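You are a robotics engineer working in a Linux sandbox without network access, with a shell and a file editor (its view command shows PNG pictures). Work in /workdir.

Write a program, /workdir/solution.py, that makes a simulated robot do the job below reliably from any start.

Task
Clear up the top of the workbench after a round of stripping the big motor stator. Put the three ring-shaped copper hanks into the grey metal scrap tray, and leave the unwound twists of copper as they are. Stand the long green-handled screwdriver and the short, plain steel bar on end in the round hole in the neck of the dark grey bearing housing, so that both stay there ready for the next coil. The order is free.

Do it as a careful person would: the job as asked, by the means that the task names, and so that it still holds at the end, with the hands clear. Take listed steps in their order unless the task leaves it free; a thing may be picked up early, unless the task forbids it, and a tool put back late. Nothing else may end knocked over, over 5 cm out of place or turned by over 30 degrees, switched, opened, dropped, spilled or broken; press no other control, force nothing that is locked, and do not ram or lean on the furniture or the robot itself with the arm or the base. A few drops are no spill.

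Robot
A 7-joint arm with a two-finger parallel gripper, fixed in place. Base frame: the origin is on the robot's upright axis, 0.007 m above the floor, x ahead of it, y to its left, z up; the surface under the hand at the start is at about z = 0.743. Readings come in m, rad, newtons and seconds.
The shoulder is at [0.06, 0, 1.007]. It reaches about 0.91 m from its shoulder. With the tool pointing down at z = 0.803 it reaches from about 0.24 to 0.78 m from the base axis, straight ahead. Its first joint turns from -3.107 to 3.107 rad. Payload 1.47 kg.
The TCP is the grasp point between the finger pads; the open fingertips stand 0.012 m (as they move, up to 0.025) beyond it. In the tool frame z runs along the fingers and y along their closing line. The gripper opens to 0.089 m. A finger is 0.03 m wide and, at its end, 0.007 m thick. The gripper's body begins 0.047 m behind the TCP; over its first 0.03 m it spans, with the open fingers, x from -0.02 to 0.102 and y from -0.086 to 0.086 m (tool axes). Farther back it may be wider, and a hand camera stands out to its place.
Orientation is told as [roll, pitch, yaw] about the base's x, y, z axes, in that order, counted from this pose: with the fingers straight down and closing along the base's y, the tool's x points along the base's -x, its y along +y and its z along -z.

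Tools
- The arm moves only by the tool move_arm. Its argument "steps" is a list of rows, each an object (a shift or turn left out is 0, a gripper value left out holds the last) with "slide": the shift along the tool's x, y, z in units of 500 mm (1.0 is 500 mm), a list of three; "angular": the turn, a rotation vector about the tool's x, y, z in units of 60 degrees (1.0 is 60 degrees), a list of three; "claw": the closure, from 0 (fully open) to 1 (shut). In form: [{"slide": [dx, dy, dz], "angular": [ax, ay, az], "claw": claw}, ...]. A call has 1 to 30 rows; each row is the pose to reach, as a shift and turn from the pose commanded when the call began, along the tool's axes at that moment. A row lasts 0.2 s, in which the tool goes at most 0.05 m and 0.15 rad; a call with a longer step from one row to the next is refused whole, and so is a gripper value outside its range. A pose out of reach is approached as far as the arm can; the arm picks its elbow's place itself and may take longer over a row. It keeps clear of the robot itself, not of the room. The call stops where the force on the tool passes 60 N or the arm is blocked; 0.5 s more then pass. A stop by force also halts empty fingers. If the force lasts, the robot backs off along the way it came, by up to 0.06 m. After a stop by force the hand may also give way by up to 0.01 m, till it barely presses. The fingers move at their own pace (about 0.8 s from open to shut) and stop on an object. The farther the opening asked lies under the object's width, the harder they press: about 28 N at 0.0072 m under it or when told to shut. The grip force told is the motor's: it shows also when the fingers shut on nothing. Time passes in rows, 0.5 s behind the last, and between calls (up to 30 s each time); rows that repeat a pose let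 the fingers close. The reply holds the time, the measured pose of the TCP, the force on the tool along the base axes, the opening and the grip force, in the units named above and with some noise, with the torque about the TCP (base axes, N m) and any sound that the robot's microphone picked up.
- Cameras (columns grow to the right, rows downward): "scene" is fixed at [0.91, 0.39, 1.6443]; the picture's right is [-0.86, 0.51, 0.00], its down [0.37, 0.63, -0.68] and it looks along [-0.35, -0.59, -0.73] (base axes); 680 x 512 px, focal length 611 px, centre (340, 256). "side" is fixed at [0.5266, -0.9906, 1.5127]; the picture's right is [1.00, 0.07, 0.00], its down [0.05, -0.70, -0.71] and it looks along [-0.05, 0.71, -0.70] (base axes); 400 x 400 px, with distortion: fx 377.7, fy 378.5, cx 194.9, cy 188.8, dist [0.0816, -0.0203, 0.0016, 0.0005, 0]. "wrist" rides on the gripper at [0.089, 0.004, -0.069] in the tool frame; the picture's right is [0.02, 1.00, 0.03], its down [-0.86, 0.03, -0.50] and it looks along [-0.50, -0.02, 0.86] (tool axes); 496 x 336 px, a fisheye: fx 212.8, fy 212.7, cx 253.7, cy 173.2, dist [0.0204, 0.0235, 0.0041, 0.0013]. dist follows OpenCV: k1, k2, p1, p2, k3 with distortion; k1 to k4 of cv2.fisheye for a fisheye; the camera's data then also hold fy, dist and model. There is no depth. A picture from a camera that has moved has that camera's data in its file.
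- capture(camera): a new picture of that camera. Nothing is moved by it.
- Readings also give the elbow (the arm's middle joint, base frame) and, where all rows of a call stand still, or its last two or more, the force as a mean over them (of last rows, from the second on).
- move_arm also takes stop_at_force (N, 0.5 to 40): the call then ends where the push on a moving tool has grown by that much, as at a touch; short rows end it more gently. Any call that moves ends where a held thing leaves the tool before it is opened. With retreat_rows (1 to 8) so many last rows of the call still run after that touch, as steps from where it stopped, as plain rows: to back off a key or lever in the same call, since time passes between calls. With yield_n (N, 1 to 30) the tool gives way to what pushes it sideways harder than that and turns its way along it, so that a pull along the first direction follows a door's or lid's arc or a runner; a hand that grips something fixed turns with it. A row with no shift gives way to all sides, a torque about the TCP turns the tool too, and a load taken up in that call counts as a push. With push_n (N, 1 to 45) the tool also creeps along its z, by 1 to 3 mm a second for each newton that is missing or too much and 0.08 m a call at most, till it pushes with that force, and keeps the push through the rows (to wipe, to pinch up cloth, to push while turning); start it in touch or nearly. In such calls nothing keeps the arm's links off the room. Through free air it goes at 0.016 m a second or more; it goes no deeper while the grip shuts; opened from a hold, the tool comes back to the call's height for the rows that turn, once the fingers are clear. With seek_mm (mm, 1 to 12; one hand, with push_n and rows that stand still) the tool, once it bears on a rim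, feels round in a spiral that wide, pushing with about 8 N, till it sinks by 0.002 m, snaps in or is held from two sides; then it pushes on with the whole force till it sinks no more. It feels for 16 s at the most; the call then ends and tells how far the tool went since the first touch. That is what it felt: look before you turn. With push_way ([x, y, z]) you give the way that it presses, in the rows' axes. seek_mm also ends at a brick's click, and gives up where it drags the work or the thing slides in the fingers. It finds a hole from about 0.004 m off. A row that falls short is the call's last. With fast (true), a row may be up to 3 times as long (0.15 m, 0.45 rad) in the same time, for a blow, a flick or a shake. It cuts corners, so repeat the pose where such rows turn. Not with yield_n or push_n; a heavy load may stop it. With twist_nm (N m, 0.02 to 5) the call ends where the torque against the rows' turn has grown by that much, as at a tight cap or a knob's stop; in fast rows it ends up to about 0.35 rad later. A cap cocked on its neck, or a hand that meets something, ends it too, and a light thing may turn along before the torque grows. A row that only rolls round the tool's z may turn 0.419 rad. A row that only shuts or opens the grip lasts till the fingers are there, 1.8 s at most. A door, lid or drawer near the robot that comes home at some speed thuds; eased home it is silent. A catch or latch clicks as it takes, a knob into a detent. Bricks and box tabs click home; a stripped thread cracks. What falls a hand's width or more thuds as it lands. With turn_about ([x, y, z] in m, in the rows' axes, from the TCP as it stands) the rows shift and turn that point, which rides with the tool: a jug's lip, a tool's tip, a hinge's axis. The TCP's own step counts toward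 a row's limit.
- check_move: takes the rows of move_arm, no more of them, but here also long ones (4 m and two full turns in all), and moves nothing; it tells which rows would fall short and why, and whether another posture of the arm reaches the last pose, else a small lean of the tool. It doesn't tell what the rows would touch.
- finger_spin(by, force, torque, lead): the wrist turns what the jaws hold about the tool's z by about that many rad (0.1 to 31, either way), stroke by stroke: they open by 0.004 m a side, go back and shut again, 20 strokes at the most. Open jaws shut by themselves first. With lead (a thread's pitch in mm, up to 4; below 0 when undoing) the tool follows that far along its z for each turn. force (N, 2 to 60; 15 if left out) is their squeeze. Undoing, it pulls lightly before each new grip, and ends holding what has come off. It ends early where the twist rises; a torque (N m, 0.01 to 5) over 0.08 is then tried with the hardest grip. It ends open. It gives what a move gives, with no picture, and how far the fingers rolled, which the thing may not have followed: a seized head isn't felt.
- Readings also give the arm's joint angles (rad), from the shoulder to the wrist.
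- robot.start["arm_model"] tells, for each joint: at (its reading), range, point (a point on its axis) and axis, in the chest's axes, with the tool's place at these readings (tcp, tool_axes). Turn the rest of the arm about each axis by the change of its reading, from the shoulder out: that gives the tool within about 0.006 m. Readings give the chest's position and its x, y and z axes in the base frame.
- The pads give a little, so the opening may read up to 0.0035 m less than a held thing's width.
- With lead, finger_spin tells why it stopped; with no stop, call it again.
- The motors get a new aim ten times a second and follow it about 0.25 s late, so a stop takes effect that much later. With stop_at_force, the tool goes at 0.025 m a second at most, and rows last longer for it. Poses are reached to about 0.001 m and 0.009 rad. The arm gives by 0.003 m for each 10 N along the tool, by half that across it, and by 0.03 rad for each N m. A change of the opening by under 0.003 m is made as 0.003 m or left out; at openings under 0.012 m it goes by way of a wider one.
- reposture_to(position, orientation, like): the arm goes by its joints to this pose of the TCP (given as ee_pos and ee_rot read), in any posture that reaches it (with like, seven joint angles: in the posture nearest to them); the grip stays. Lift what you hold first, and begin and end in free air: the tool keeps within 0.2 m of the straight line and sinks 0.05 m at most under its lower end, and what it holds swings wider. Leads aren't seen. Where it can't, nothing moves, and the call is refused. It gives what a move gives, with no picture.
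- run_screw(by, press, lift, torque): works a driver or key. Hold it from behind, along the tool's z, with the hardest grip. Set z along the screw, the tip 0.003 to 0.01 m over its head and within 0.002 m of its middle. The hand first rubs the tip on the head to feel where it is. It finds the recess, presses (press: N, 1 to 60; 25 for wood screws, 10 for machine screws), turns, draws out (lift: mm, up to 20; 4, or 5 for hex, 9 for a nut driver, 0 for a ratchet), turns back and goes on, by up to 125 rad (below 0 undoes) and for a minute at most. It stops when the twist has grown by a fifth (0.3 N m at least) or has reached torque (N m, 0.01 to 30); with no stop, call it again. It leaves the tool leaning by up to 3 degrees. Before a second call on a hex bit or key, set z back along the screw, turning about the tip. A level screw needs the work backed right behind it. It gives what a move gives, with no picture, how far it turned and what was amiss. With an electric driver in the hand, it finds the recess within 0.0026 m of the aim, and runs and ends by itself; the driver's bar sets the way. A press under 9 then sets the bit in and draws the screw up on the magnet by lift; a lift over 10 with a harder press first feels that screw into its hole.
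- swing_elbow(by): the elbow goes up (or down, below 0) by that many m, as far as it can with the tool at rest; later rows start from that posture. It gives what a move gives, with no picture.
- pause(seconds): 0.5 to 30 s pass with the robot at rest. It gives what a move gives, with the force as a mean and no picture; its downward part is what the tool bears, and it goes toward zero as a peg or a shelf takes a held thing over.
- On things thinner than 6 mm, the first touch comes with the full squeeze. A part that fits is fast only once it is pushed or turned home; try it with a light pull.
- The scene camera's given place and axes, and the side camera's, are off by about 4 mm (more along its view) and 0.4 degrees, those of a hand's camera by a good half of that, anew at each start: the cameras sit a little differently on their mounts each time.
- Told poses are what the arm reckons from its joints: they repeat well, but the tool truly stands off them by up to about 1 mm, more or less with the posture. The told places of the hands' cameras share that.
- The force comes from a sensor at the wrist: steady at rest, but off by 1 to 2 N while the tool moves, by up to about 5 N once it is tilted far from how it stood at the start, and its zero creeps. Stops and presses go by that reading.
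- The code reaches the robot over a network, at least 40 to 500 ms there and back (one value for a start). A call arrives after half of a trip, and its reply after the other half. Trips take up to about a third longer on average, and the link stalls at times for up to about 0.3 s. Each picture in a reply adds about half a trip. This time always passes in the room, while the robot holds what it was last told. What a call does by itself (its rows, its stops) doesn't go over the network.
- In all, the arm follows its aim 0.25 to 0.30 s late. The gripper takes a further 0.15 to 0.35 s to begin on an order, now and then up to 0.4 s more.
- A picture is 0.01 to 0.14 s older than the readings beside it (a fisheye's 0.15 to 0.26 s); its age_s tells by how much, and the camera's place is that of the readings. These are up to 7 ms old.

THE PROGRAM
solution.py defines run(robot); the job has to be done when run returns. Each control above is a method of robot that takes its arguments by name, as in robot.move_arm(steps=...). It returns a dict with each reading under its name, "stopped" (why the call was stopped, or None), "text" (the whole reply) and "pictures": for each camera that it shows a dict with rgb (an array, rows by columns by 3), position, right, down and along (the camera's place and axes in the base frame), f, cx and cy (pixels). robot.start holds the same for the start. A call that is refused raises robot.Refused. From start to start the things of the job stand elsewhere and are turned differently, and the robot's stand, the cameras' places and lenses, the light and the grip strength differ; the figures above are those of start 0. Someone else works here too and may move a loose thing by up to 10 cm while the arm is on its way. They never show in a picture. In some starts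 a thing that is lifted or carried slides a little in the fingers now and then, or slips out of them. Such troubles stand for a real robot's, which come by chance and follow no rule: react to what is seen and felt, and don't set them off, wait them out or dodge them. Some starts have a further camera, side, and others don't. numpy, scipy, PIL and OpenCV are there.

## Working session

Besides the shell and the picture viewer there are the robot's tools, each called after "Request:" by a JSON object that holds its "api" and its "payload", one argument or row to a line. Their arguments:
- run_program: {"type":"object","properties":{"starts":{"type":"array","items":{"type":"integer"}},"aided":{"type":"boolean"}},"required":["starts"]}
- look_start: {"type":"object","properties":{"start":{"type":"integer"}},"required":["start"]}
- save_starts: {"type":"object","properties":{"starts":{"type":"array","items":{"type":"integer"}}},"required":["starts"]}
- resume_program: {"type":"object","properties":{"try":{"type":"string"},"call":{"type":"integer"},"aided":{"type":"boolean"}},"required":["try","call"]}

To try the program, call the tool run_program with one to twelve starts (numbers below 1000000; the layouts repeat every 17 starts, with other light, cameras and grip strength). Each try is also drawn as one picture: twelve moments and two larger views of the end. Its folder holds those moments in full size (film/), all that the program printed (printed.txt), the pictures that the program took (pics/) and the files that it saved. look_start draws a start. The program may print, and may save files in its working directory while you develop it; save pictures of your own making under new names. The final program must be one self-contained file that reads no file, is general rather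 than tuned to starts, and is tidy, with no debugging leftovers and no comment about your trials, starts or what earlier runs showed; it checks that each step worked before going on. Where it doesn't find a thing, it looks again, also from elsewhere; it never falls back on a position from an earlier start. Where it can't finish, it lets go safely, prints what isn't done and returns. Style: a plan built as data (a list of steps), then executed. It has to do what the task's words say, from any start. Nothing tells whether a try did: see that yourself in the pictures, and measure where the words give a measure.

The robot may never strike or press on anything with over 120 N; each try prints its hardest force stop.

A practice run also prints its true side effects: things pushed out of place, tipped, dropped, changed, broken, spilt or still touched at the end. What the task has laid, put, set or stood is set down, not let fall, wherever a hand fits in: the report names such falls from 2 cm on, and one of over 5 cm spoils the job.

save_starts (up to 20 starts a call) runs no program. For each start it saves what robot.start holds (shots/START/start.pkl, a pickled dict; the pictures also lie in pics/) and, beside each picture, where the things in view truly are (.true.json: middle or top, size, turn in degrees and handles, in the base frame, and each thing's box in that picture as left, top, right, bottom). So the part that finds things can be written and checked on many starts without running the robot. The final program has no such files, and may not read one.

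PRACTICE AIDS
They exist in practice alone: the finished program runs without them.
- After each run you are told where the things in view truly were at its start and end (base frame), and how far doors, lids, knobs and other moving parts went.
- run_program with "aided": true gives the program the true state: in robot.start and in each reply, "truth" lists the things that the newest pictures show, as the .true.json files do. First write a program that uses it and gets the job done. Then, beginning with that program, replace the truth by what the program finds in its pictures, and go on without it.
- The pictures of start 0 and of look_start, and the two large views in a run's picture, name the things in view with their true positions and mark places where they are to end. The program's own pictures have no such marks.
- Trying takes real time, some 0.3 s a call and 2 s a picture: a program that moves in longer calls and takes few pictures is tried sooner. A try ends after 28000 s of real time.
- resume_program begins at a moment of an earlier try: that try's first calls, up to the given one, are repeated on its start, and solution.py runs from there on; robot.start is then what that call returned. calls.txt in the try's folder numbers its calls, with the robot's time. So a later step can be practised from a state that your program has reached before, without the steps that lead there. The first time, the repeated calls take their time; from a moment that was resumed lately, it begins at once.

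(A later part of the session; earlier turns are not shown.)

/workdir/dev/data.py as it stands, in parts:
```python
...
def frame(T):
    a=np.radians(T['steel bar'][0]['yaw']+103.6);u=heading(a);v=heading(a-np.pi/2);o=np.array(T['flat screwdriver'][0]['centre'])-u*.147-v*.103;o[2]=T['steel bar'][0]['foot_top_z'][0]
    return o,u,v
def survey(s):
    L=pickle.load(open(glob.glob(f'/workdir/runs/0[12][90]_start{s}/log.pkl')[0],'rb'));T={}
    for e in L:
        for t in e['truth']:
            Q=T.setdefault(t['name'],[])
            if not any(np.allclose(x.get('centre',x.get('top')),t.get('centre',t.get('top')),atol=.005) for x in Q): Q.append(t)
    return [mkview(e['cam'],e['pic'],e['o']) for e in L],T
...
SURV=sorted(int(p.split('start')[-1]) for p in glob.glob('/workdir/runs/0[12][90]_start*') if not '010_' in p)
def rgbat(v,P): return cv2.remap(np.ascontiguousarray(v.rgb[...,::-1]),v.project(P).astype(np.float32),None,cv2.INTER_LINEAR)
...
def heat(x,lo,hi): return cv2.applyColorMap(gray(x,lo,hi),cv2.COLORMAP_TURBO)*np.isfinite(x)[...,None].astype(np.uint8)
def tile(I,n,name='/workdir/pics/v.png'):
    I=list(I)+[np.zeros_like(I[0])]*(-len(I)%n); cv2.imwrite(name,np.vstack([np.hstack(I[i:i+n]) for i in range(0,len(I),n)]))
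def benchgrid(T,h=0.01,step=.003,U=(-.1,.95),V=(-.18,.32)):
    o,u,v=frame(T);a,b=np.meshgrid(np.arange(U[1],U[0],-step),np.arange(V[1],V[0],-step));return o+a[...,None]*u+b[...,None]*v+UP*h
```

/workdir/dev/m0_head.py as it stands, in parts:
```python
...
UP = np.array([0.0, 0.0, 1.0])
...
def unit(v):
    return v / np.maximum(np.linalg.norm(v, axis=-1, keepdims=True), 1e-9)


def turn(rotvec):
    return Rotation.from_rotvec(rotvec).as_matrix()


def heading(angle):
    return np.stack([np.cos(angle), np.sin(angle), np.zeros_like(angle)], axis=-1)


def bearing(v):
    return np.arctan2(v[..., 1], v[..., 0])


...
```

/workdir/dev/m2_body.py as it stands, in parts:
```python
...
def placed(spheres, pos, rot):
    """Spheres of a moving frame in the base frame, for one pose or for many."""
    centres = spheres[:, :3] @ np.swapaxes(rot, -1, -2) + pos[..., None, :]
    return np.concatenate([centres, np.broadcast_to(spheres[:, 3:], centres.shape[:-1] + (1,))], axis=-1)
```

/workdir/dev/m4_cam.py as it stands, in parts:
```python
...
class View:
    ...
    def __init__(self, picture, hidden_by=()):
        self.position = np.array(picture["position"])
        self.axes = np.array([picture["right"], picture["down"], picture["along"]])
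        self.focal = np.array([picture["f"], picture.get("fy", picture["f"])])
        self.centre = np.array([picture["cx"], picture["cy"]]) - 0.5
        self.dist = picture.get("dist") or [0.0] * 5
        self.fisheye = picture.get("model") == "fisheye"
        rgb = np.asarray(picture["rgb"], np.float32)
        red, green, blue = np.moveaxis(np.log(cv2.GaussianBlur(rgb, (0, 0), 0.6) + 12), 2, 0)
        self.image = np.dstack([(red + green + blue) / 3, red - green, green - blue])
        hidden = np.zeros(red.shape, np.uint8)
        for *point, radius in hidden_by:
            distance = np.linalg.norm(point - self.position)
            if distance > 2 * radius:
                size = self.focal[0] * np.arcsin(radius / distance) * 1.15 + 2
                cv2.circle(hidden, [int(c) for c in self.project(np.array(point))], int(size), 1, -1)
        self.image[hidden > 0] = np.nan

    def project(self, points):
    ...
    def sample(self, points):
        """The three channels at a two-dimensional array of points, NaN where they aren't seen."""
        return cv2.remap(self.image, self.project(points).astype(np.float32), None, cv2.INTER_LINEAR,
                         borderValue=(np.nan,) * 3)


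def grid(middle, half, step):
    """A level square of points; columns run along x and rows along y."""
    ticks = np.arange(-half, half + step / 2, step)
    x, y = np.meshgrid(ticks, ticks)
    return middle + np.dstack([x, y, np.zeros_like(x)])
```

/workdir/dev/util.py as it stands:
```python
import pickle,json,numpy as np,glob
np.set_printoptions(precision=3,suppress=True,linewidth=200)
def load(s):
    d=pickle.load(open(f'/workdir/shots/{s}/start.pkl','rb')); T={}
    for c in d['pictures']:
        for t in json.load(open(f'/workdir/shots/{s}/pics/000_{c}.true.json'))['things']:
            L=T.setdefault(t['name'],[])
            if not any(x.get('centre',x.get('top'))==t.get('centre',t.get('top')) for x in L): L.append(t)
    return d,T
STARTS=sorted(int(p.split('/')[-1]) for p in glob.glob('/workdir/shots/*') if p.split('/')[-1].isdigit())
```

View /workdir/pics/v.png

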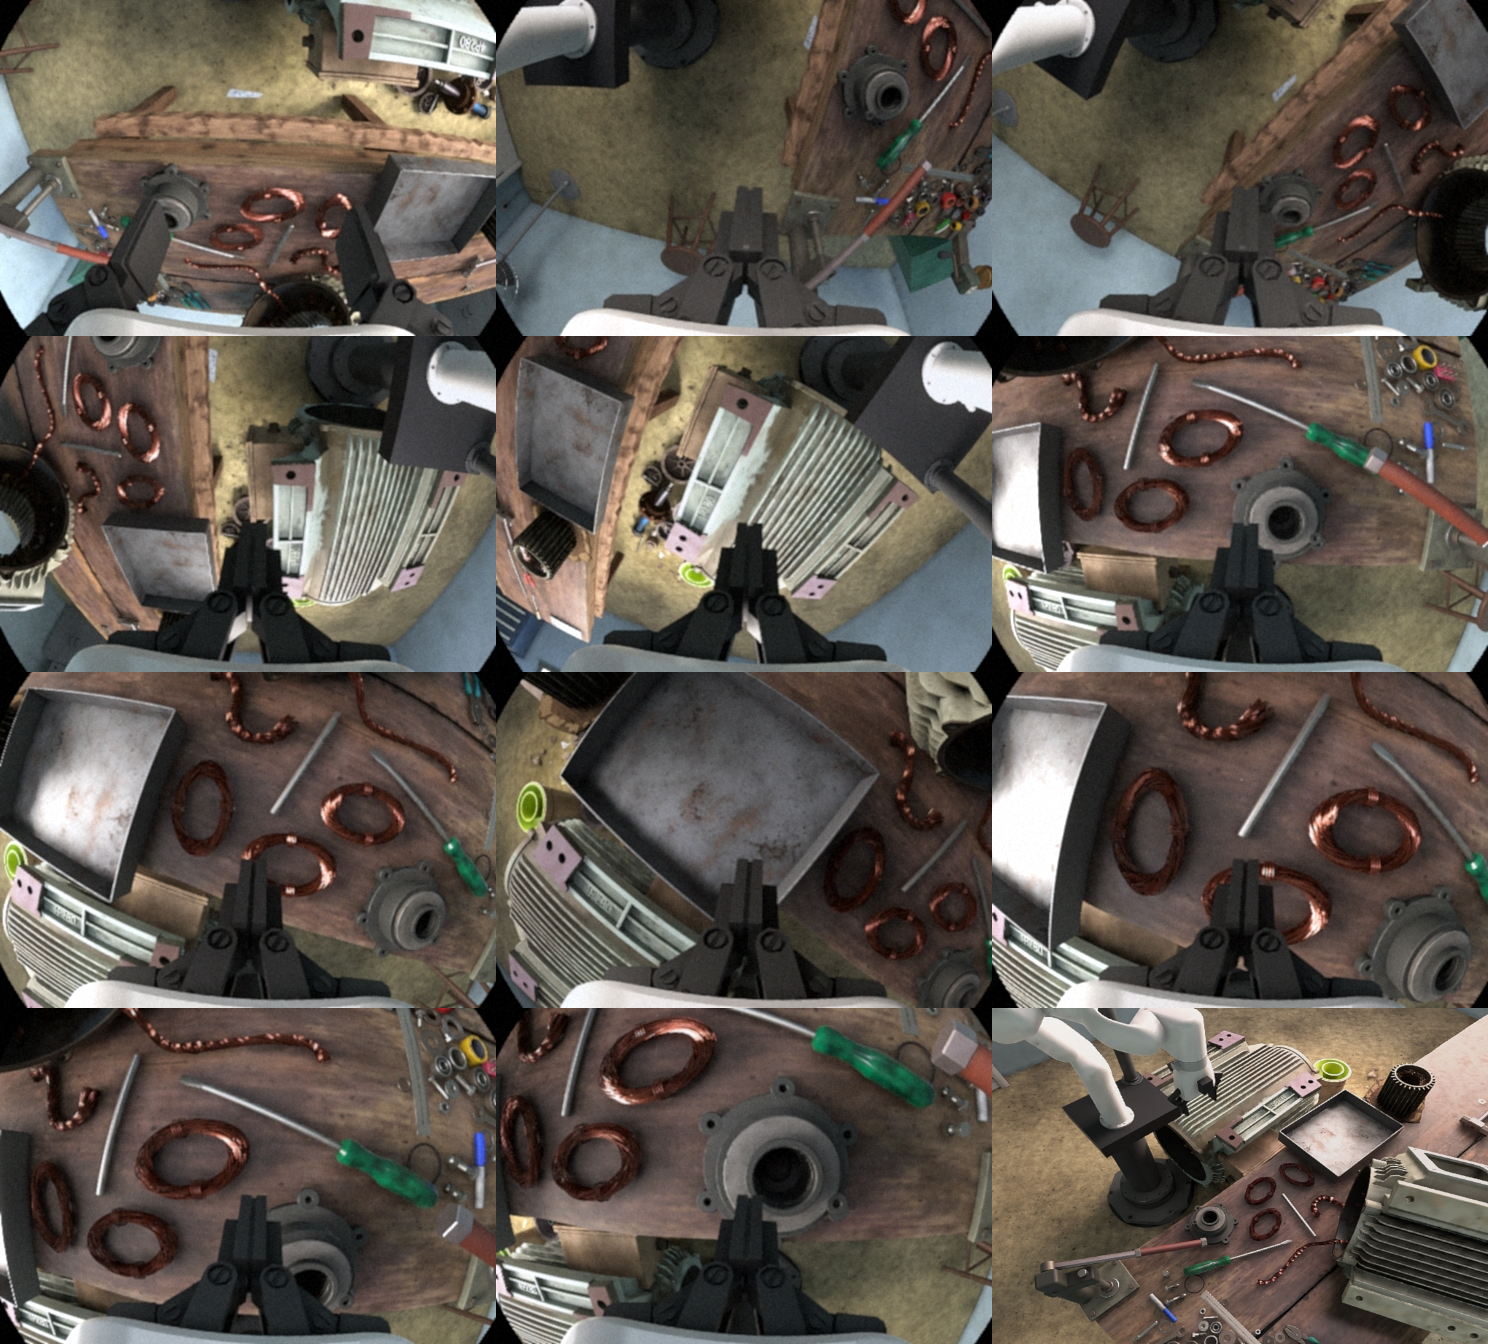

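```bash
cd /workdir/dev && sed -i 's/self.dist = picture.get("dist") or \[0.0\] \* 5/self.dist = list(picture.get("dist", [0.0] * 5))/' m4_cam.py && rm -f ../pics/v.png && python3 - <<'E'
from data import *
I=[]
for s in SURV:
    V,T=survey(s);P=benchgrid(T);v=V[-5];f=v.sample(P)
    m=np.nanmedian(f[40:130,130:280].reshape(-1,3),0);print(s,m,end=' ')
    I+=[rgbat(v,P),heat(f[...,1]-m[1],-.5,.5)]
tile(I,4)
E
```

```text
0 [4.527 0.217 0.077] 1 [ 4.425  0.161 -0.031] 2 [4.504 0.131 0.078] 4 [4.404 0.096 0.063] 6 [4.195 0.217 0.093] 7 [4.187 0.19  0.069] 8 [4.346 0.231 0.166] 9 [4.427 0.196 0.039] 10 [4.357 0.181 0.062] 11 [4.496 0.139 0.032] 12 [4.39  0.133 0.085] 13 [4.283 0.142 0.101] 
```

View /workdir/pics/v.png

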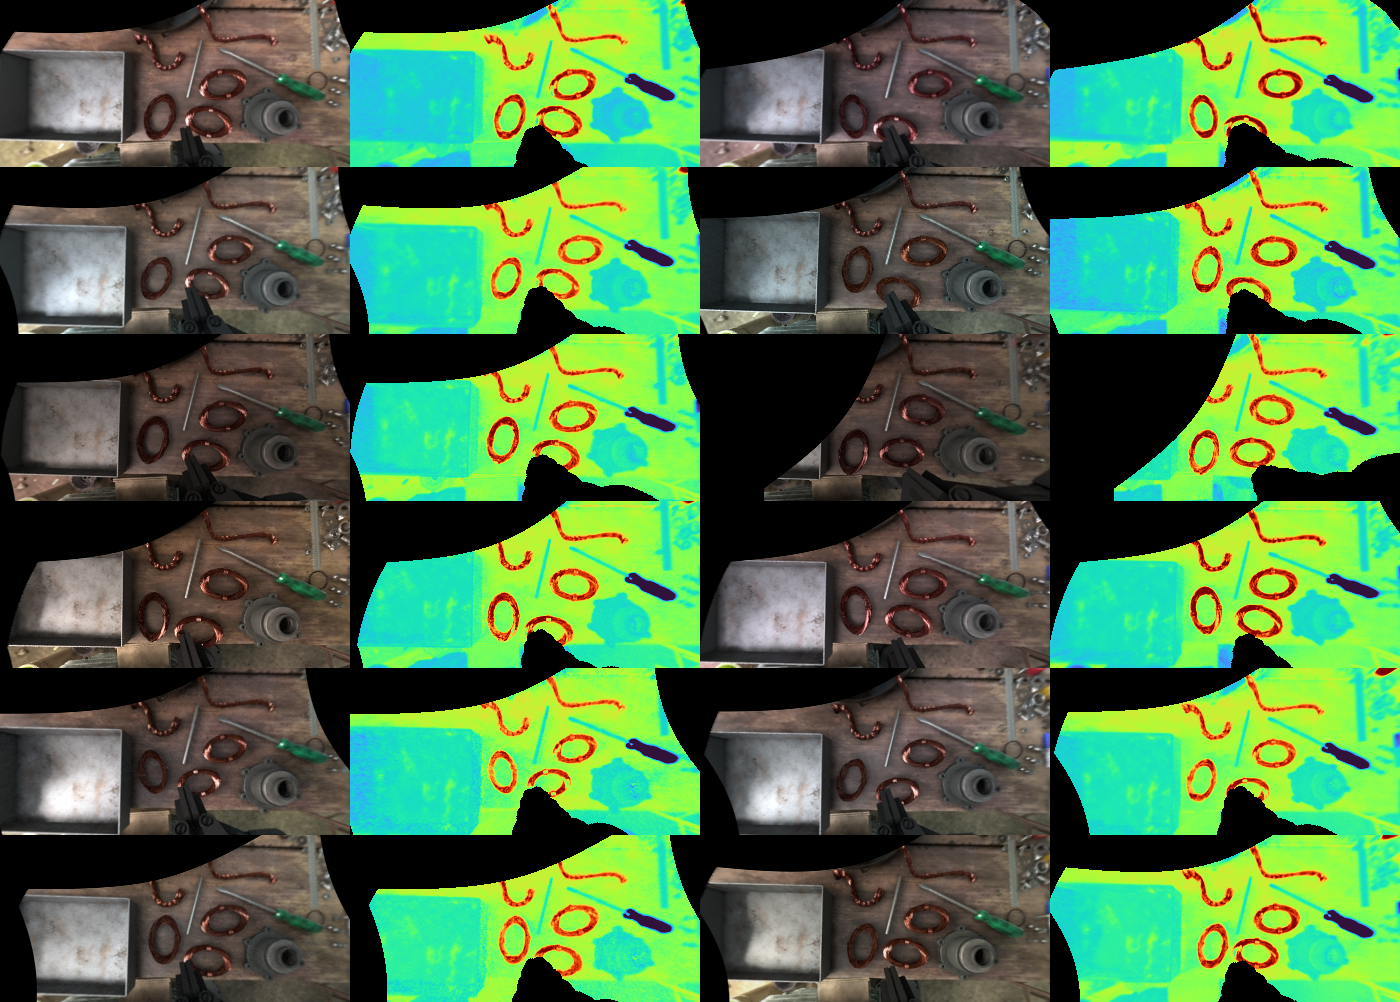

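```bash
cd /workdir/dev && python3 - <<'E'
from data import *
def og(t,h,X,Y,step=.0005):
    c=np.array(t.get('centre',t.get('top')),float);c[2]=h;a=np.radians(t['yaw']);x,y=np.meshgrid(np.arange(-X,X,step),np.arange(-Y,Y,step));return c+x[...,None]*heading(a)+y[...,None]*heading(a+np.pi/2)
def ticks(im,n=20):
    im=im.copy();h,w=im.shape[:2];im[(h//2)%n::n,(w//2)%n::n]=(0,255,255);im[h//2-3:h//2+4,w//2]=255;return im
rows=[]
for s in (2,11):
    V,T=survey(s);z0=T['steel bar'][0]['foot_top_z'][0]
    P=og(T['flat screwdriver'][0],z0+.012,.18,.025);a=np.vstack([ticks(rgbat(V[-2],P)),ticks(heat(V[-2].sample(P)[...,1],-.5,.5))])
    P=og(T['steel bar'][0],z0+.005,.18,.025);b=np.vstack([ticks(rgbat(V[-3],P)),ticks(heat(V[-3].sample(P)[...,1],-.5,.5))])
    P=og(T['bearing housing'][0],z0+.072,.1,.1);c=ticks(rgbat(V[-1],P))
    P=og(T['copper scrap tray'][0],z0+.051,.22,.2,.001);d=ticks(rgbat(V[-4],P))
    rows.append(np.hstack([np.vstack([a,b]),c,d]));print(T['copper scrap tray'][0]['size'])
cv2.imwrite('../pics/v.png',np.vstack(rows))
E
```

```text
[0.328, 0.251]
[0.316, 0.256]
```

View /workdir/pics/v.png

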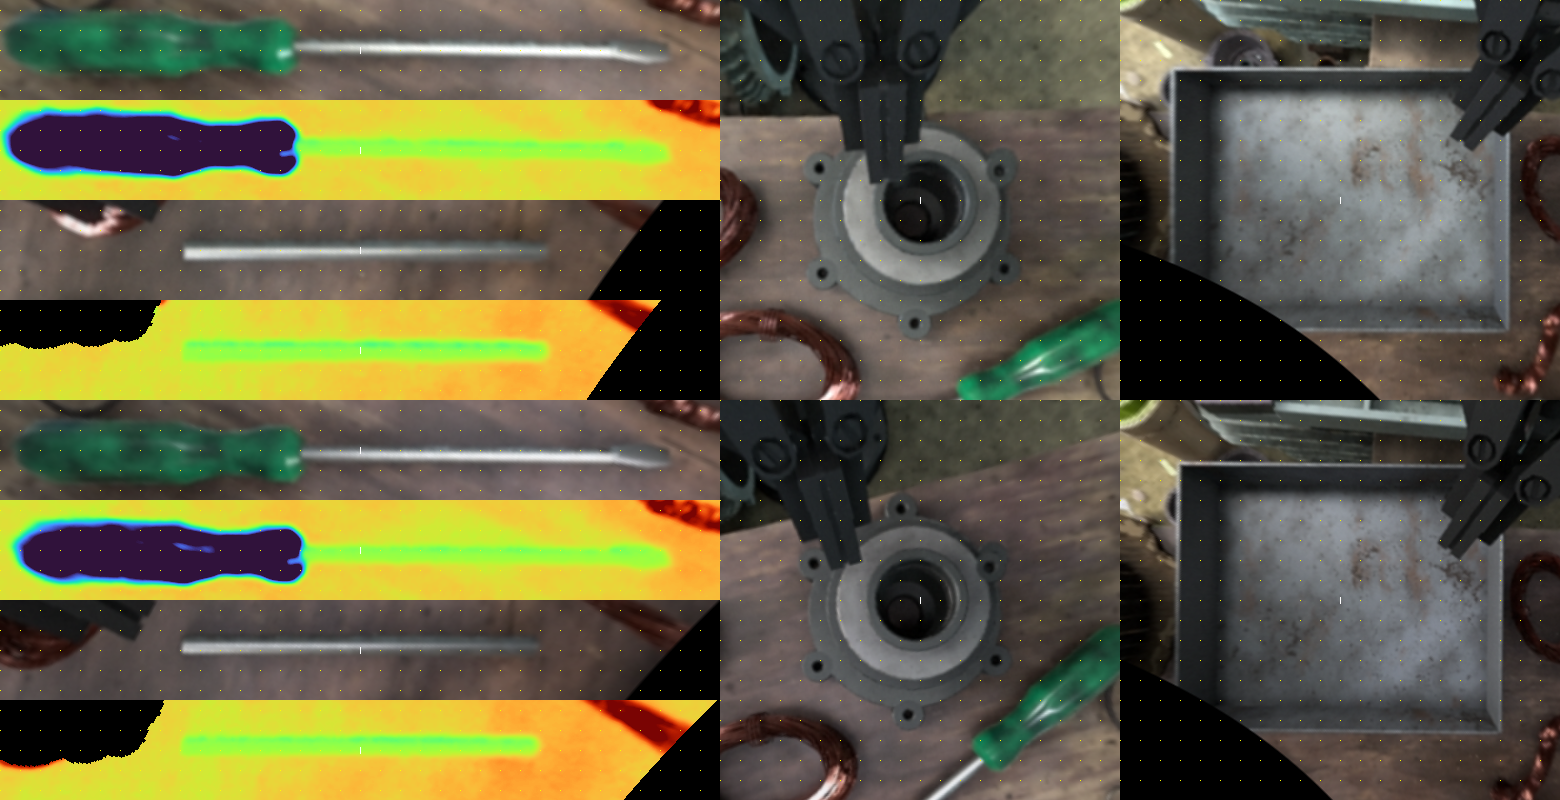

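```bash
cd /workdir/dev && ls && cat > m5_shapes.py <<'E'

# ---------------------------------------------------------------- the things

HANK_AXES, HANK_WALL, HANK_HEIGHT = np.array([0.059, 0.036]), 0.018, 0.022
BAR_LENGTH, BAR_RADIUS = 0.18, 0.0054
DRIVER_LENGTH, SHAFT_RADIUS, HANDLE_RADIUS, COLLAR_X = 0.324, 0.004, 0.015, -0.028
BORE_RADIUS, NECK_RADIUS, RIM_HEIGHT, LEDGE_HEIGHT = 0.021, 0.027, 0.072, 0.0155
TRAY_HALF, TRAY_HEIGHT = np.array([0.167, 0.122]), 0.051

BRIGHTER, REDDER = np.eye(3)[:2]


def oval(a, b, z, count):
    """Points of an ellipse and their outward normals."""
    ring = heading(np.arange(count) * 2 * np.pi / count)
    return ring * [a, b, 0] + z * UP, unit(ring * [b, a, 0])


def stroke(start, end, count):
    """Points of a straight edge and the normals to its right."""
    return np.linspace(start, end, count), np.tile(unit(np.cross(np.subtract(end, start), UP)), (count, 1))


def flanks(x0, x1, radius, z0, z1, count):
    """Both long edges of a round piece that lies along x."""
    edges = stroke([x0, -radius, z0], [x1, -radius, z1], count), stroke([x1, radius, z1], [x0, radius, z0], count)
    return [np.vstack(part) for part in zip(*edges)]


def tip_edge(x, radius, z, count):
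    """The end of a round piece; it faces along x for a positive radius."""
    return stroke([x, -radius / 2, z], [x, radius / 2, z], count)


def frame_edges(half, z, count):
    corners = np.array([[1, -1, 0], [1, 1, 0], [-1, 1, 0], [-1, -1, 0]]) * [*half, 0] + z * UP
    sides = [stroke(0.97 * a + 0.03 * b, 0.03 * a + 0.97 * b, count) for a, b in zip(corners, np.roll(corners, -1, 0))]
    return [np.vstack(part) for part in zip(*sides)]


def beads(points, radius):
    return np.column_stack([points, np.full(len(points), radius)])


class Shape:
    """How a kind of thing looks from above and what room it takes.

    An edge is (points, normals, contrast): the contrast weighs the channels' difference from inside to outside.
    """

    def __init__(self, name, edges, body, period, stretch, needed):
        self.name, self.period, self.stretch, self.needed = name, period, np.array(stretch), needed
        self.points = np.vstack([edge[0] for edge in edges])
        self.normals = np.vstack([edge[1] for edge in edges])
        self.contrast = np.vstack([np.tile(edge[2], (len(edge[0]), 1)) for edge in edges])
        self.body = np.vstack(body)


HANK = Shape(
    "hank",
    [(*oval(*(HANK_AXES + HANK_WALL / 2), HANK_HEIGHT / 2, 48), 7 * REDDER),
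     (*oval(*(HANK_AXES - HANK_WALL / 2), HANK_HEIGHT / 2, 40), -7 * REDDER)],
    [beads(oval(*HANK_AXES, HANK_HEIGHT / 2, 28)[0], 0.011)], np.pi, (0.08, 0.08), 0.55)
BAR = Shape(
    "steel bar",
    [(*flanks(-0.087, 0.087, BAR_RADIUS, BAR_RADIUS, BAR_RADIUS, 30), -14 * REDDER),
     (*tip_edge(BAR_LENGTH / 2, BAR_RADIUS, BAR_RADIUS, 8), -14 * REDDER),
     (*tip_edge(-BAR_LENGTH / 2, -BAR_RADIUS, BAR_RADIUS, 8), -14 * REDDER)],
    [beads(np.linspace([-0.085, 0, BAR_RADIUS], [0.085, 0, BAR_RADIUS], 18), BAR_RADIUS)], np.pi, (0.03, 0), 0.5)
DRIVER = Shape(
    "screwdriver",
    [(*flanks(-0.145, -0.075, HANDLE_RADIUS, 0.016, 0.014, 14), -4 * REDDER),
     (*flanks(-0.060, -0.033, 0.012, 0.014, 0.013, 6), -4 * REDDER),
     (*tip_edge(-DRIVER_LENGTH / 2, -HANDLE_RADIUS, 0.017, 6), -4 * REDDER),
     (*tip_edge(COLLAR_X, HANDLE_RADIUS, 0.015, 6), -4 * REDDER),
     (*flanks(-0.02, 0.13, SHAFT_RADIUS, 0.012, 0.006, 20), -14 * REDDER),
     (*tip_edge(DRIVER_LENGTH / 2, SHAFT_RADIUS, 0.005, 4), -14 * REDDER)],
    [beads(np.linspace([-0.148, 0, 0.017], [-0.042, 0, 0.014], 10), HANDLE_RADIUS),
     beads(np.linspace([-0.025, 0, 0.013], [0.157, 0, 0.006], 19), 0.005)], 2 * np.pi, (0.03, 0), 0.5)
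HOUSING = Shape(
    "bearing housing",
    [(*oval(BORE_RADIUS, BORE_RADIUS, RIM_HEIGHT, 40), -2 * BRIGHTER),
     (*oval(0.0435, 0.0435, 0.055, 40), 4 * BRIGHTER),
     (*oval(0.068, 0.068, 0.006, 30), -14 * REDDER)],
    [beads(oval(0.024, 0.024, z, 24)[0], 0.003) for z in (0.069, 0.06)]
    + [beads(oval(0.036, 0.036, z, 18)[0], 0.013) for z in (0.044, 0.025)]
    + [beads(oval(0.072, 0.072, 0.006, 30)[0], 0.012)], 0, (0, 0), 0.5)
TRAY = Shape(
    "scrap tray",
    [(*frame_edges(TRAY_HALF + 0.001, TRAY_HEIGHT, 24), -14 * REDDER),
     (*frame_edges(TRAY_HALF - 0.002, TRAY_HEIGHT, 24), -4 * BRIGHTER)],
    [beads(frame_edges(TRAY_HALF, z, 36)[0], 0.005) for z in (0.046, 0.033, 0.02, 0.007)], np.pi, (0.1, 0.1), 0.4)


@dataclass(frozen=True, eq=False)
class Thing:
    """A shape at a place: the middle of its underside, its turn and its size against the usual one."""
    shape: Shape
    pos: np.ndarray
    yaw: float
    size: np.ndarray = field(default_factory=lambda: np.ones(2))
    score: float = 0.0

    @property
    def rot(self):
        return turn(self.yaw * UP)

    @property
    def body(self):
        return self.shape.body * [*self.size, 1, 1]

    @property
    def spheres(self):
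        return placed(self.body, self.pos, self.rot)

    def distance(self, point):
        return np.linalg.norm((point - self.pos)[:2])

E
cat > m6_find.py <<'E'

# ---------------------------------------------------------------- finding things

def agreement(shape, views, poses, z, reach):
    """How well the views bear out the shape's edges at each pose (x, y, yaw, length scale, width scale)."""
    rot = turn(np.outer(poses[:, 2], UP)).transpose(0, 2, 1)
    scale = np.column_stack([poses[:, 3:], np.ones(len(poses))])[:, None]
    points = (shape.points * scale) @ rot + np.column_stack([poses[:, :2], np.full(len(poses), z)])[:, None]
    across = reach * shape.normals @ rot
    votes = np.array([np.tanh(((view.sample(points - across) - view.sample(points + across)) * shape.contrast).sum(2))
                      for view in views])
    return (np.nansum(votes, 0) / np.maximum(np.isfinite(votes).sum(0), 1)).mean(1)


def fit(guess, views, spread=0.008):
    """The thing near a guess that agrees best with the views."""
    shape, random = guess.shape, np.random.default_rng(0)
    extent = np.abs(shape.points[:, :2]).max(0)
    freedom = np.array([1, 1, bool(shape.period) / extent[0], *((shape.stretch > 0) / extent)])
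    pose = np.array([*guess.pos[:2], guess.yaw, *guess.size])
    for sigma in np.geomspace(spread, 0.0004, 9):
        poses = pose + sigma * freedom * random.normal(size=(90, 5)) * (random.random((90, 5)) < 0.5)
        poses[:, 3:] = np.clip(poses[:, 3:], 1 - shape.stretch, 1 + shape.stretch)
        scores = agreement(shape, views, poses, guess.pos[2], np.clip(1.5 * sigma, 0.002, 0.006))
        pose = poses[np.argsort(scores)[-3:]].mean(0)
    score = agreement(shape, views, pose[None], guess.pos[2], 0.003)[0]
    return Thing(shape, np.array([*pose[:2], guess.pos[2]]), pose[2], pose[3:], score)


def guesses(shape, view, middle, half, count, step=0.004):
    """Likely places of a shape, from a vote of its edges over a square of the bench."""
    margin = int(np.linalg.norm(shape.points[:, :2], axis=1).max() / step) + 4
    cells = 2 * int(half / step) + 1
    plane = grid(middle, (cells // 2 + margin) * step, step)
    levels = np.round(shape.points[:, 2] / 0.006) * 0.006
    slack = np.ones((1 + 2 * int((shape.stretch * np.abs(shape.points[:, :2]).max(0)).max() / 0.005),) * 2)
    turns = np.arange(0, max(shape.period, 0.01), 1.5 / margin)
    votes, slopes, maps = np.zeros((len(turns), cells, cells), np.float32), {}, {}
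    for point, normal, contrast, level in zip(shape.points, shape.normals, shape.contrast, levels):
        kind = (level, *contrast)
        if kind not in slopes:
            image = cv2.GaussianBlur(view.sample(plane + level * UP) @ contrast.astype(np.float32), (3, 3), 0.6)
            slopes[kind] = np.nan_to_num(np.gradient(image))
        for vote, yaw in zip(votes, turns):
            sector = round((bearing(normal) + yaw) / (np.pi / 8)) % 16
            if (kind, sector) not in maps:
                (cos, sin, _), (dy, dx) = heading(sector * np.pi / 8).astype(np.float32), slopes[kind]
                maps[kind, sector] = cv2.dilate(np.tanh(-2 * (dx * cos + dy * sin) - abs(dy * cos - dx * sin)), slack)
            spot = complex(*point[:2]) * np.exp(1j * yaw) / step
            column, row = margin + round(spot.real), margin + round(spot.imag)
            vote += maps[kind, sector][row:row + cells, column:column + cells]
    best, found = votes.max(0) / len(levels), []
    while len(found) < count and best.max() > 0.5 * shape.needed:
        row, column = np.unravel_index(best.argmax(), best.shape)
        found.append(Thing(shape, plane[margin + row, margin + column], turns[votes[:, row, column].argmax()]))
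        cv2.circle(best, (int(column), int(row)), int(0.03 / step), 0, -1)
    return found


def detect(shape, views, middle, half):
    """All things of a shape that the views show in a square round the middle, the surest first."""
    fitted = [fit(guess, views) for view in views for guess in guesses(shape, view, middle, half, 5)]
    found = []
    for thing in sorted(fitted, key=lambda thing: -thing.score):
        if thing.score > shape.needed and all(thing.distance(other.pos) > 0.03 for other in found):
            found.append(thing)
    return found

E
cat > t_det.py <<'E'
from data import *
import time,sys
NAMES={'hank':'tied copper hank','steel bar':'steel bar','screwdriver':'flat screwdriver','bearing housing':'bearing housing','scrap tray':'copper scrap tray'}
def judge(shape,found,T):
    tp=[];fp=[];ts=T.get(NAMES[shape.name],[])
    for f in found:
        e=[np.linalg.norm(np.array(t.get('centre',t.get('top')))[:2]-f.pos[:2]) for t in ts]
        if e and min(e)<.02:
            t=ts[int(np.argmin(e))];P=shape.period or 1e-6;dy=np.degrees((f.yaw-np.radians(t['yaw'])+P/2)%P-P/2)
            tp.append('%.2f/%.0fmm/%.0f'%(f.score,min(e)*1e3,dy)+('/%.0f,%.0f'%tuple((f.size*TRAY_HALF*2-t['size'])*1e3) if shape is TRAY else ''))
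        else: fp.append(f.score)
    return ' '.join(tp)+(' FP%.2f'%max(fp) if fp else '')
if __name__=='__main__':
  for shape,idx in ((HANK,[-5]),(BAR,[-5]),(DRIVER,[-6]),(HOUSING,[-6]),(TRAY,[-4])):
    shape.needed=.3;t=time.time();print(shape.name)
    for s in SURV:
        V,T=survey(s);o,u,v=frame(T)
        print('  ',s,judge(shape,detect(shape,[V[i] for i in idx],o+u*.4,.45),T),' || ',judge(shape,detect(shape,V[-6:-3],o+u*.4,.45),T))
    print('  t',(time.time()-t)/12/4)
E
python3 t_det.py
```

```text
base0.py
base1.py
c1.py
data.py
e1.py
e10.py
e2.py
e3.py
e4.py
e5.py
e6.py
e7.py
e8.py
e9.py
m0_head.py
m1_kin.py
m2_body.py
m4_cam.py
t_ik.py
util.py
hank
   0 0.96/3mm/-1 0.87/3mm/-1 0.75/2mm/-7 FP0.42  ||  0.84/4mm/-3 0.81/5mm/-3 0.79/5mm/3 FP0.33
   1 0.97/2mm/-1 0.90/4mm/-1 0.49/2mm/-3 FP0.46  ||  0.92/2mm/0 0.89/1mm/1 0.80/3mm/-2 FP0.42
   2 0.95/3mm/-2 0.84/2mm/1 0.72/4mm/-6 FP0.42  ||  0.78/1mm/-3 0.77/3mm/-1 0.73/2mm/2 FP0.33
   4 0.91/2mm/0 0.89/1mm/2 0.62/4mm/4 FP0.47  ||  0.90/2mm/-0 0.84/1mm/-3 0.78/1mm/-0 FP0.40
   6 0.97/1mm/0 0.85/1mm/-1 0.62/6mm/-8 FP0.45  ||  0.88/2mm/0 0.85/1mm/-3 0.78/1mm/-1 FP0.39
   7 0.94/4mm/0 0.85/1mm/2 0.85/3mm/1 FP0.33  ||  0.91/3mm/-2 0.86/4mm/-1 0.77/2mm/4 FP0.45
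   8 0.92/5mm/3 0.84/3mm/-0 0.61/3mm/-5 FP0.45  ||  0.80/4mm/-2 0.79/4mm/1 0.75/4mm/4 FP0.41
   9 0.97/1mm/-1 0.92/3mm/3 0.79/1mm/-6 FP0.47  ||  0.89/1mm/-1 0.84/3mm/2 0.82/1mm/-1 FP0.44
   10 0.95/3mm/-2 0.81/6mm/5 0.66/6mm/-5 FP0.43  ||  0.81/4mm/1 0.78/5mm/0 0.68/6mm/1 FP0.33
   11 0.95/3mm/-1 0.83/6mm/0 0.49/4mm/-3 FP0.40  ||  0.79/2mm/-2 0.78/3mm/-4 0.73/2mm/3 FP0.36
   12 0.93/4mm/-0 0.85/4mm/-1 0.62/3mm/-13 FP0.44  ||  0.86/4mm/-2 0.81/4mm/0 0.81/4mm/-0 FP0.41
   13 0.95/4mm/-1 0.87/5mm/0 0.75/4mm/-4 FP0.49  ||  0.86/4mm/-1 0.82/4mm/-3 0.81/4mm/2 FP0.44
  t 0.2124623010555903
steel bar
   0 0.97/2mm/-0 FP0.88  ||  0.89/3mm/-0 FP0.79
   1 0.96/1mm/-1 FP0.84  ||  0.93/1mm/-1 FP0.80
   2 0.94/3mm/-0 FP0.84  ||  0.74/2mm/0 FP0.75
   4 0.97/1mm/-1 FP0.88  ||  0.91/2mm/-0 FP0.82
   6 0.94/1mm/-0 FP0.86  ||  0.92/1mm/-0 FP0.79
   7 0.96/3mm/-0 FP0.86  ||  0.89/3mm/-0 FP0.78
   8 0.97/6mm/0 FP0.87  ||  0.84/6mm/-0 FP0.80
   9 0.96/3mm/0 FP0.88  ||  0.93/2mm/0 FP0.81
   10 0.95/6mm/-0 FP0.88  ||  0.82/7mm/0 FP0.69
   11 0.93/5mm/0 FP0.86  ||  0.62/3mm/0 FP0.75
   12 0.90/3mm/-0 FP0.84  ||  0.88/4mm/-0 FP0.79
   13 0.92/3mm/0 FP0.85  ||  0.84/4mm/-0 FP0.76
  t 0.20683999359607697
screwdriver
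   0 0.93/8mm/-0 FP0.65  ||  0.84/6mm/0 FP0.62
   1 0.92/3mm/-0 FP0.67  ||  0.82/3mm/-0 FP0.55
   2 0.90/5mm/0 FP0.64  ||  0.78/2mm/0 FP0.50
   4 0.94/4mm/-0 FP0.69  ||  0.86/2mm/-0 FP0.61
   6 0.92/2mm/0 FP0.59  ||  0.83/1mm/0 FP0.61
   7 0.69/5mm/-1 FP0.65  ||  0.86/3mm/-1 FP0.56
   8 0.91/5mm/-1 FP0.59  ||  0.85/6mm/-0 FP0.58
   9 0.89/4mm/-0 FP0.60  ||  0.85/3mm/-0 FP0.62
   10 0.89/5mm/-0 FP0.58  ||  0.79/7mm/-0 FP0.63
   11 0.90/3mm/-0 FP0.68  ||  0.75/5mm/-0 FP0.57
   12 0.88/3mm/-0 FP0.57  ||  0.78/4mm/-0 FP0.60
   13 0.90/4mm/-1 FP0.64  ||  0.79/3mm/-1 FP0.55
  t 0.5644434491793314
bearing housing
   0 0.83/3mm/-0  ||  0.61/2mm/-0
   1 0.80/2mm/-0  ||  0.64/3mm/-0
   2 0.70/2mm/0  ||  0.57/2mm/0
   4 0.83/1mm/-0  ||  0.71/1mm/-0
   6 0.79/0mm/-0  ||  0.64/0mm/-0
   7 0.80/2mm/0  ||  0.67/2mm/0 FP0.30
   8 0.83/1mm/-0  ||  0.62/2mm/-0
   9 0.83/2mm/0 FP0.30  ||  0.62/2mm/0
   10 0.74/3mm/-0  ||  0.55/4mm/-0
   11 0.79/2mm/-0  ||  0.48/9mm/-0
   12 0.77/2mm/0 FP0.30  ||  0.59/4mm/0
   13 0.78/4mm/-0  ||  0.64/4mm/-0
  t 0.09348751604557037
scrap tray
   0 0.65/3mm/0/14,13  ||  0.54/2mm/0/9,11
   1 0.54/10mm/-0/2,14  ||  0.51/10mm/-0/3,14
   2 0.54/1mm/1/6,10  ||  0.54/1mm/0/7,8 FP0.39
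   4 0.57/5mm/-0/23,22  ||  0.54/3mm/-0/34,20
   6 0.57/1mm/-0/11,12  ||  0.55/1mm/-0/11,13
   7   ||  
   8   ||  
   9   ||  
   10   ||   FP0.31
   11 0.55/2mm/1/7,8  ||  0.57/11mm/0/33,9
   12   ||  
   13 0.61/6mm/0/0,14  ||  0.60/6mm/-0/0,15
  t 0.7344107280174891
```

```bash
cd /workdir/dev && cat >> data.py <<'E'
def draw(im,view,thing,col=(0,255,255)):
    P=(thing.shape.points*[*thing.size,1])@thing.rot.T+thing.pos
    for x,y in view.project(P): cv2.circle(im,(int(round(x)),int(round(y))),1,col,-1)
def bgr(v): return np.ascontiguousarray(v.rgb[...,::-1])
E
rm -f ../pics/v.png; python3 - <<'E'
from t_det import *
I=[]
for s in (7,8,9,10,12,4):
    V,T=survey(s);o,u,v=frame(T);w=V[-4];im=bgr(w);TRAY.needed=.1
    G=guesses(TRAY,w,o+u*.4,.45,3);t=T['copper scrap tray'][0]
    true=Thing(TRAY,np.array([*t['top'][:2],o[2]]),np.radians(t['yaw']),(np.array(t['size'])+.011)/2/TRAY_HALF)
    print(s,[(round(g.distance(true.pos),3),round(fit(g,[w]).score,2)) for g in G],fit(true,[w]).score)
    draw(im,w,G[0],(0,0,255));I.append(im)
tile(I,3)
E
```

```text
7 [(np.float64(0.307), np.float64(0.13)), (np.float64(0.301), np.float64(0.1)), (np.float64(0.266), np.float64(0.15))] 0.4387962460716661
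8 [(np.float64(0.294), np.float64(0.07)), (np.float64(0.55), np.float64(0.17)), (np.float64(0.489), np.float64(0.18))] 0.542746025468387
9 [(np.float64(0.309), np.float64(0.15)), (np.float64(0.337), np.float64(0.1)), (np.float64(0.378), np.float64(0.12))] 0.6040802047036268
10 [(np.float64(0.318), np.float64(0.1)), (np.float64(0.335), np.float64(0.11)), (np.float64(0.288), np.float64(0.11))] 0.4272226254292839
12 [(np.float64(0.32), np.float64(0.13)), (np.float64(0.368), np.float64(0.14)), (np.float64(0.293), np.float64(0.14))] 0.5028287741401303
4 [(np.float64(0.296), np.float64(0.13)), (np.float64(0.01), np.float64(0.57)), (np.float64(0.337), np.float64(0.12))] 0.5976420620537481
```

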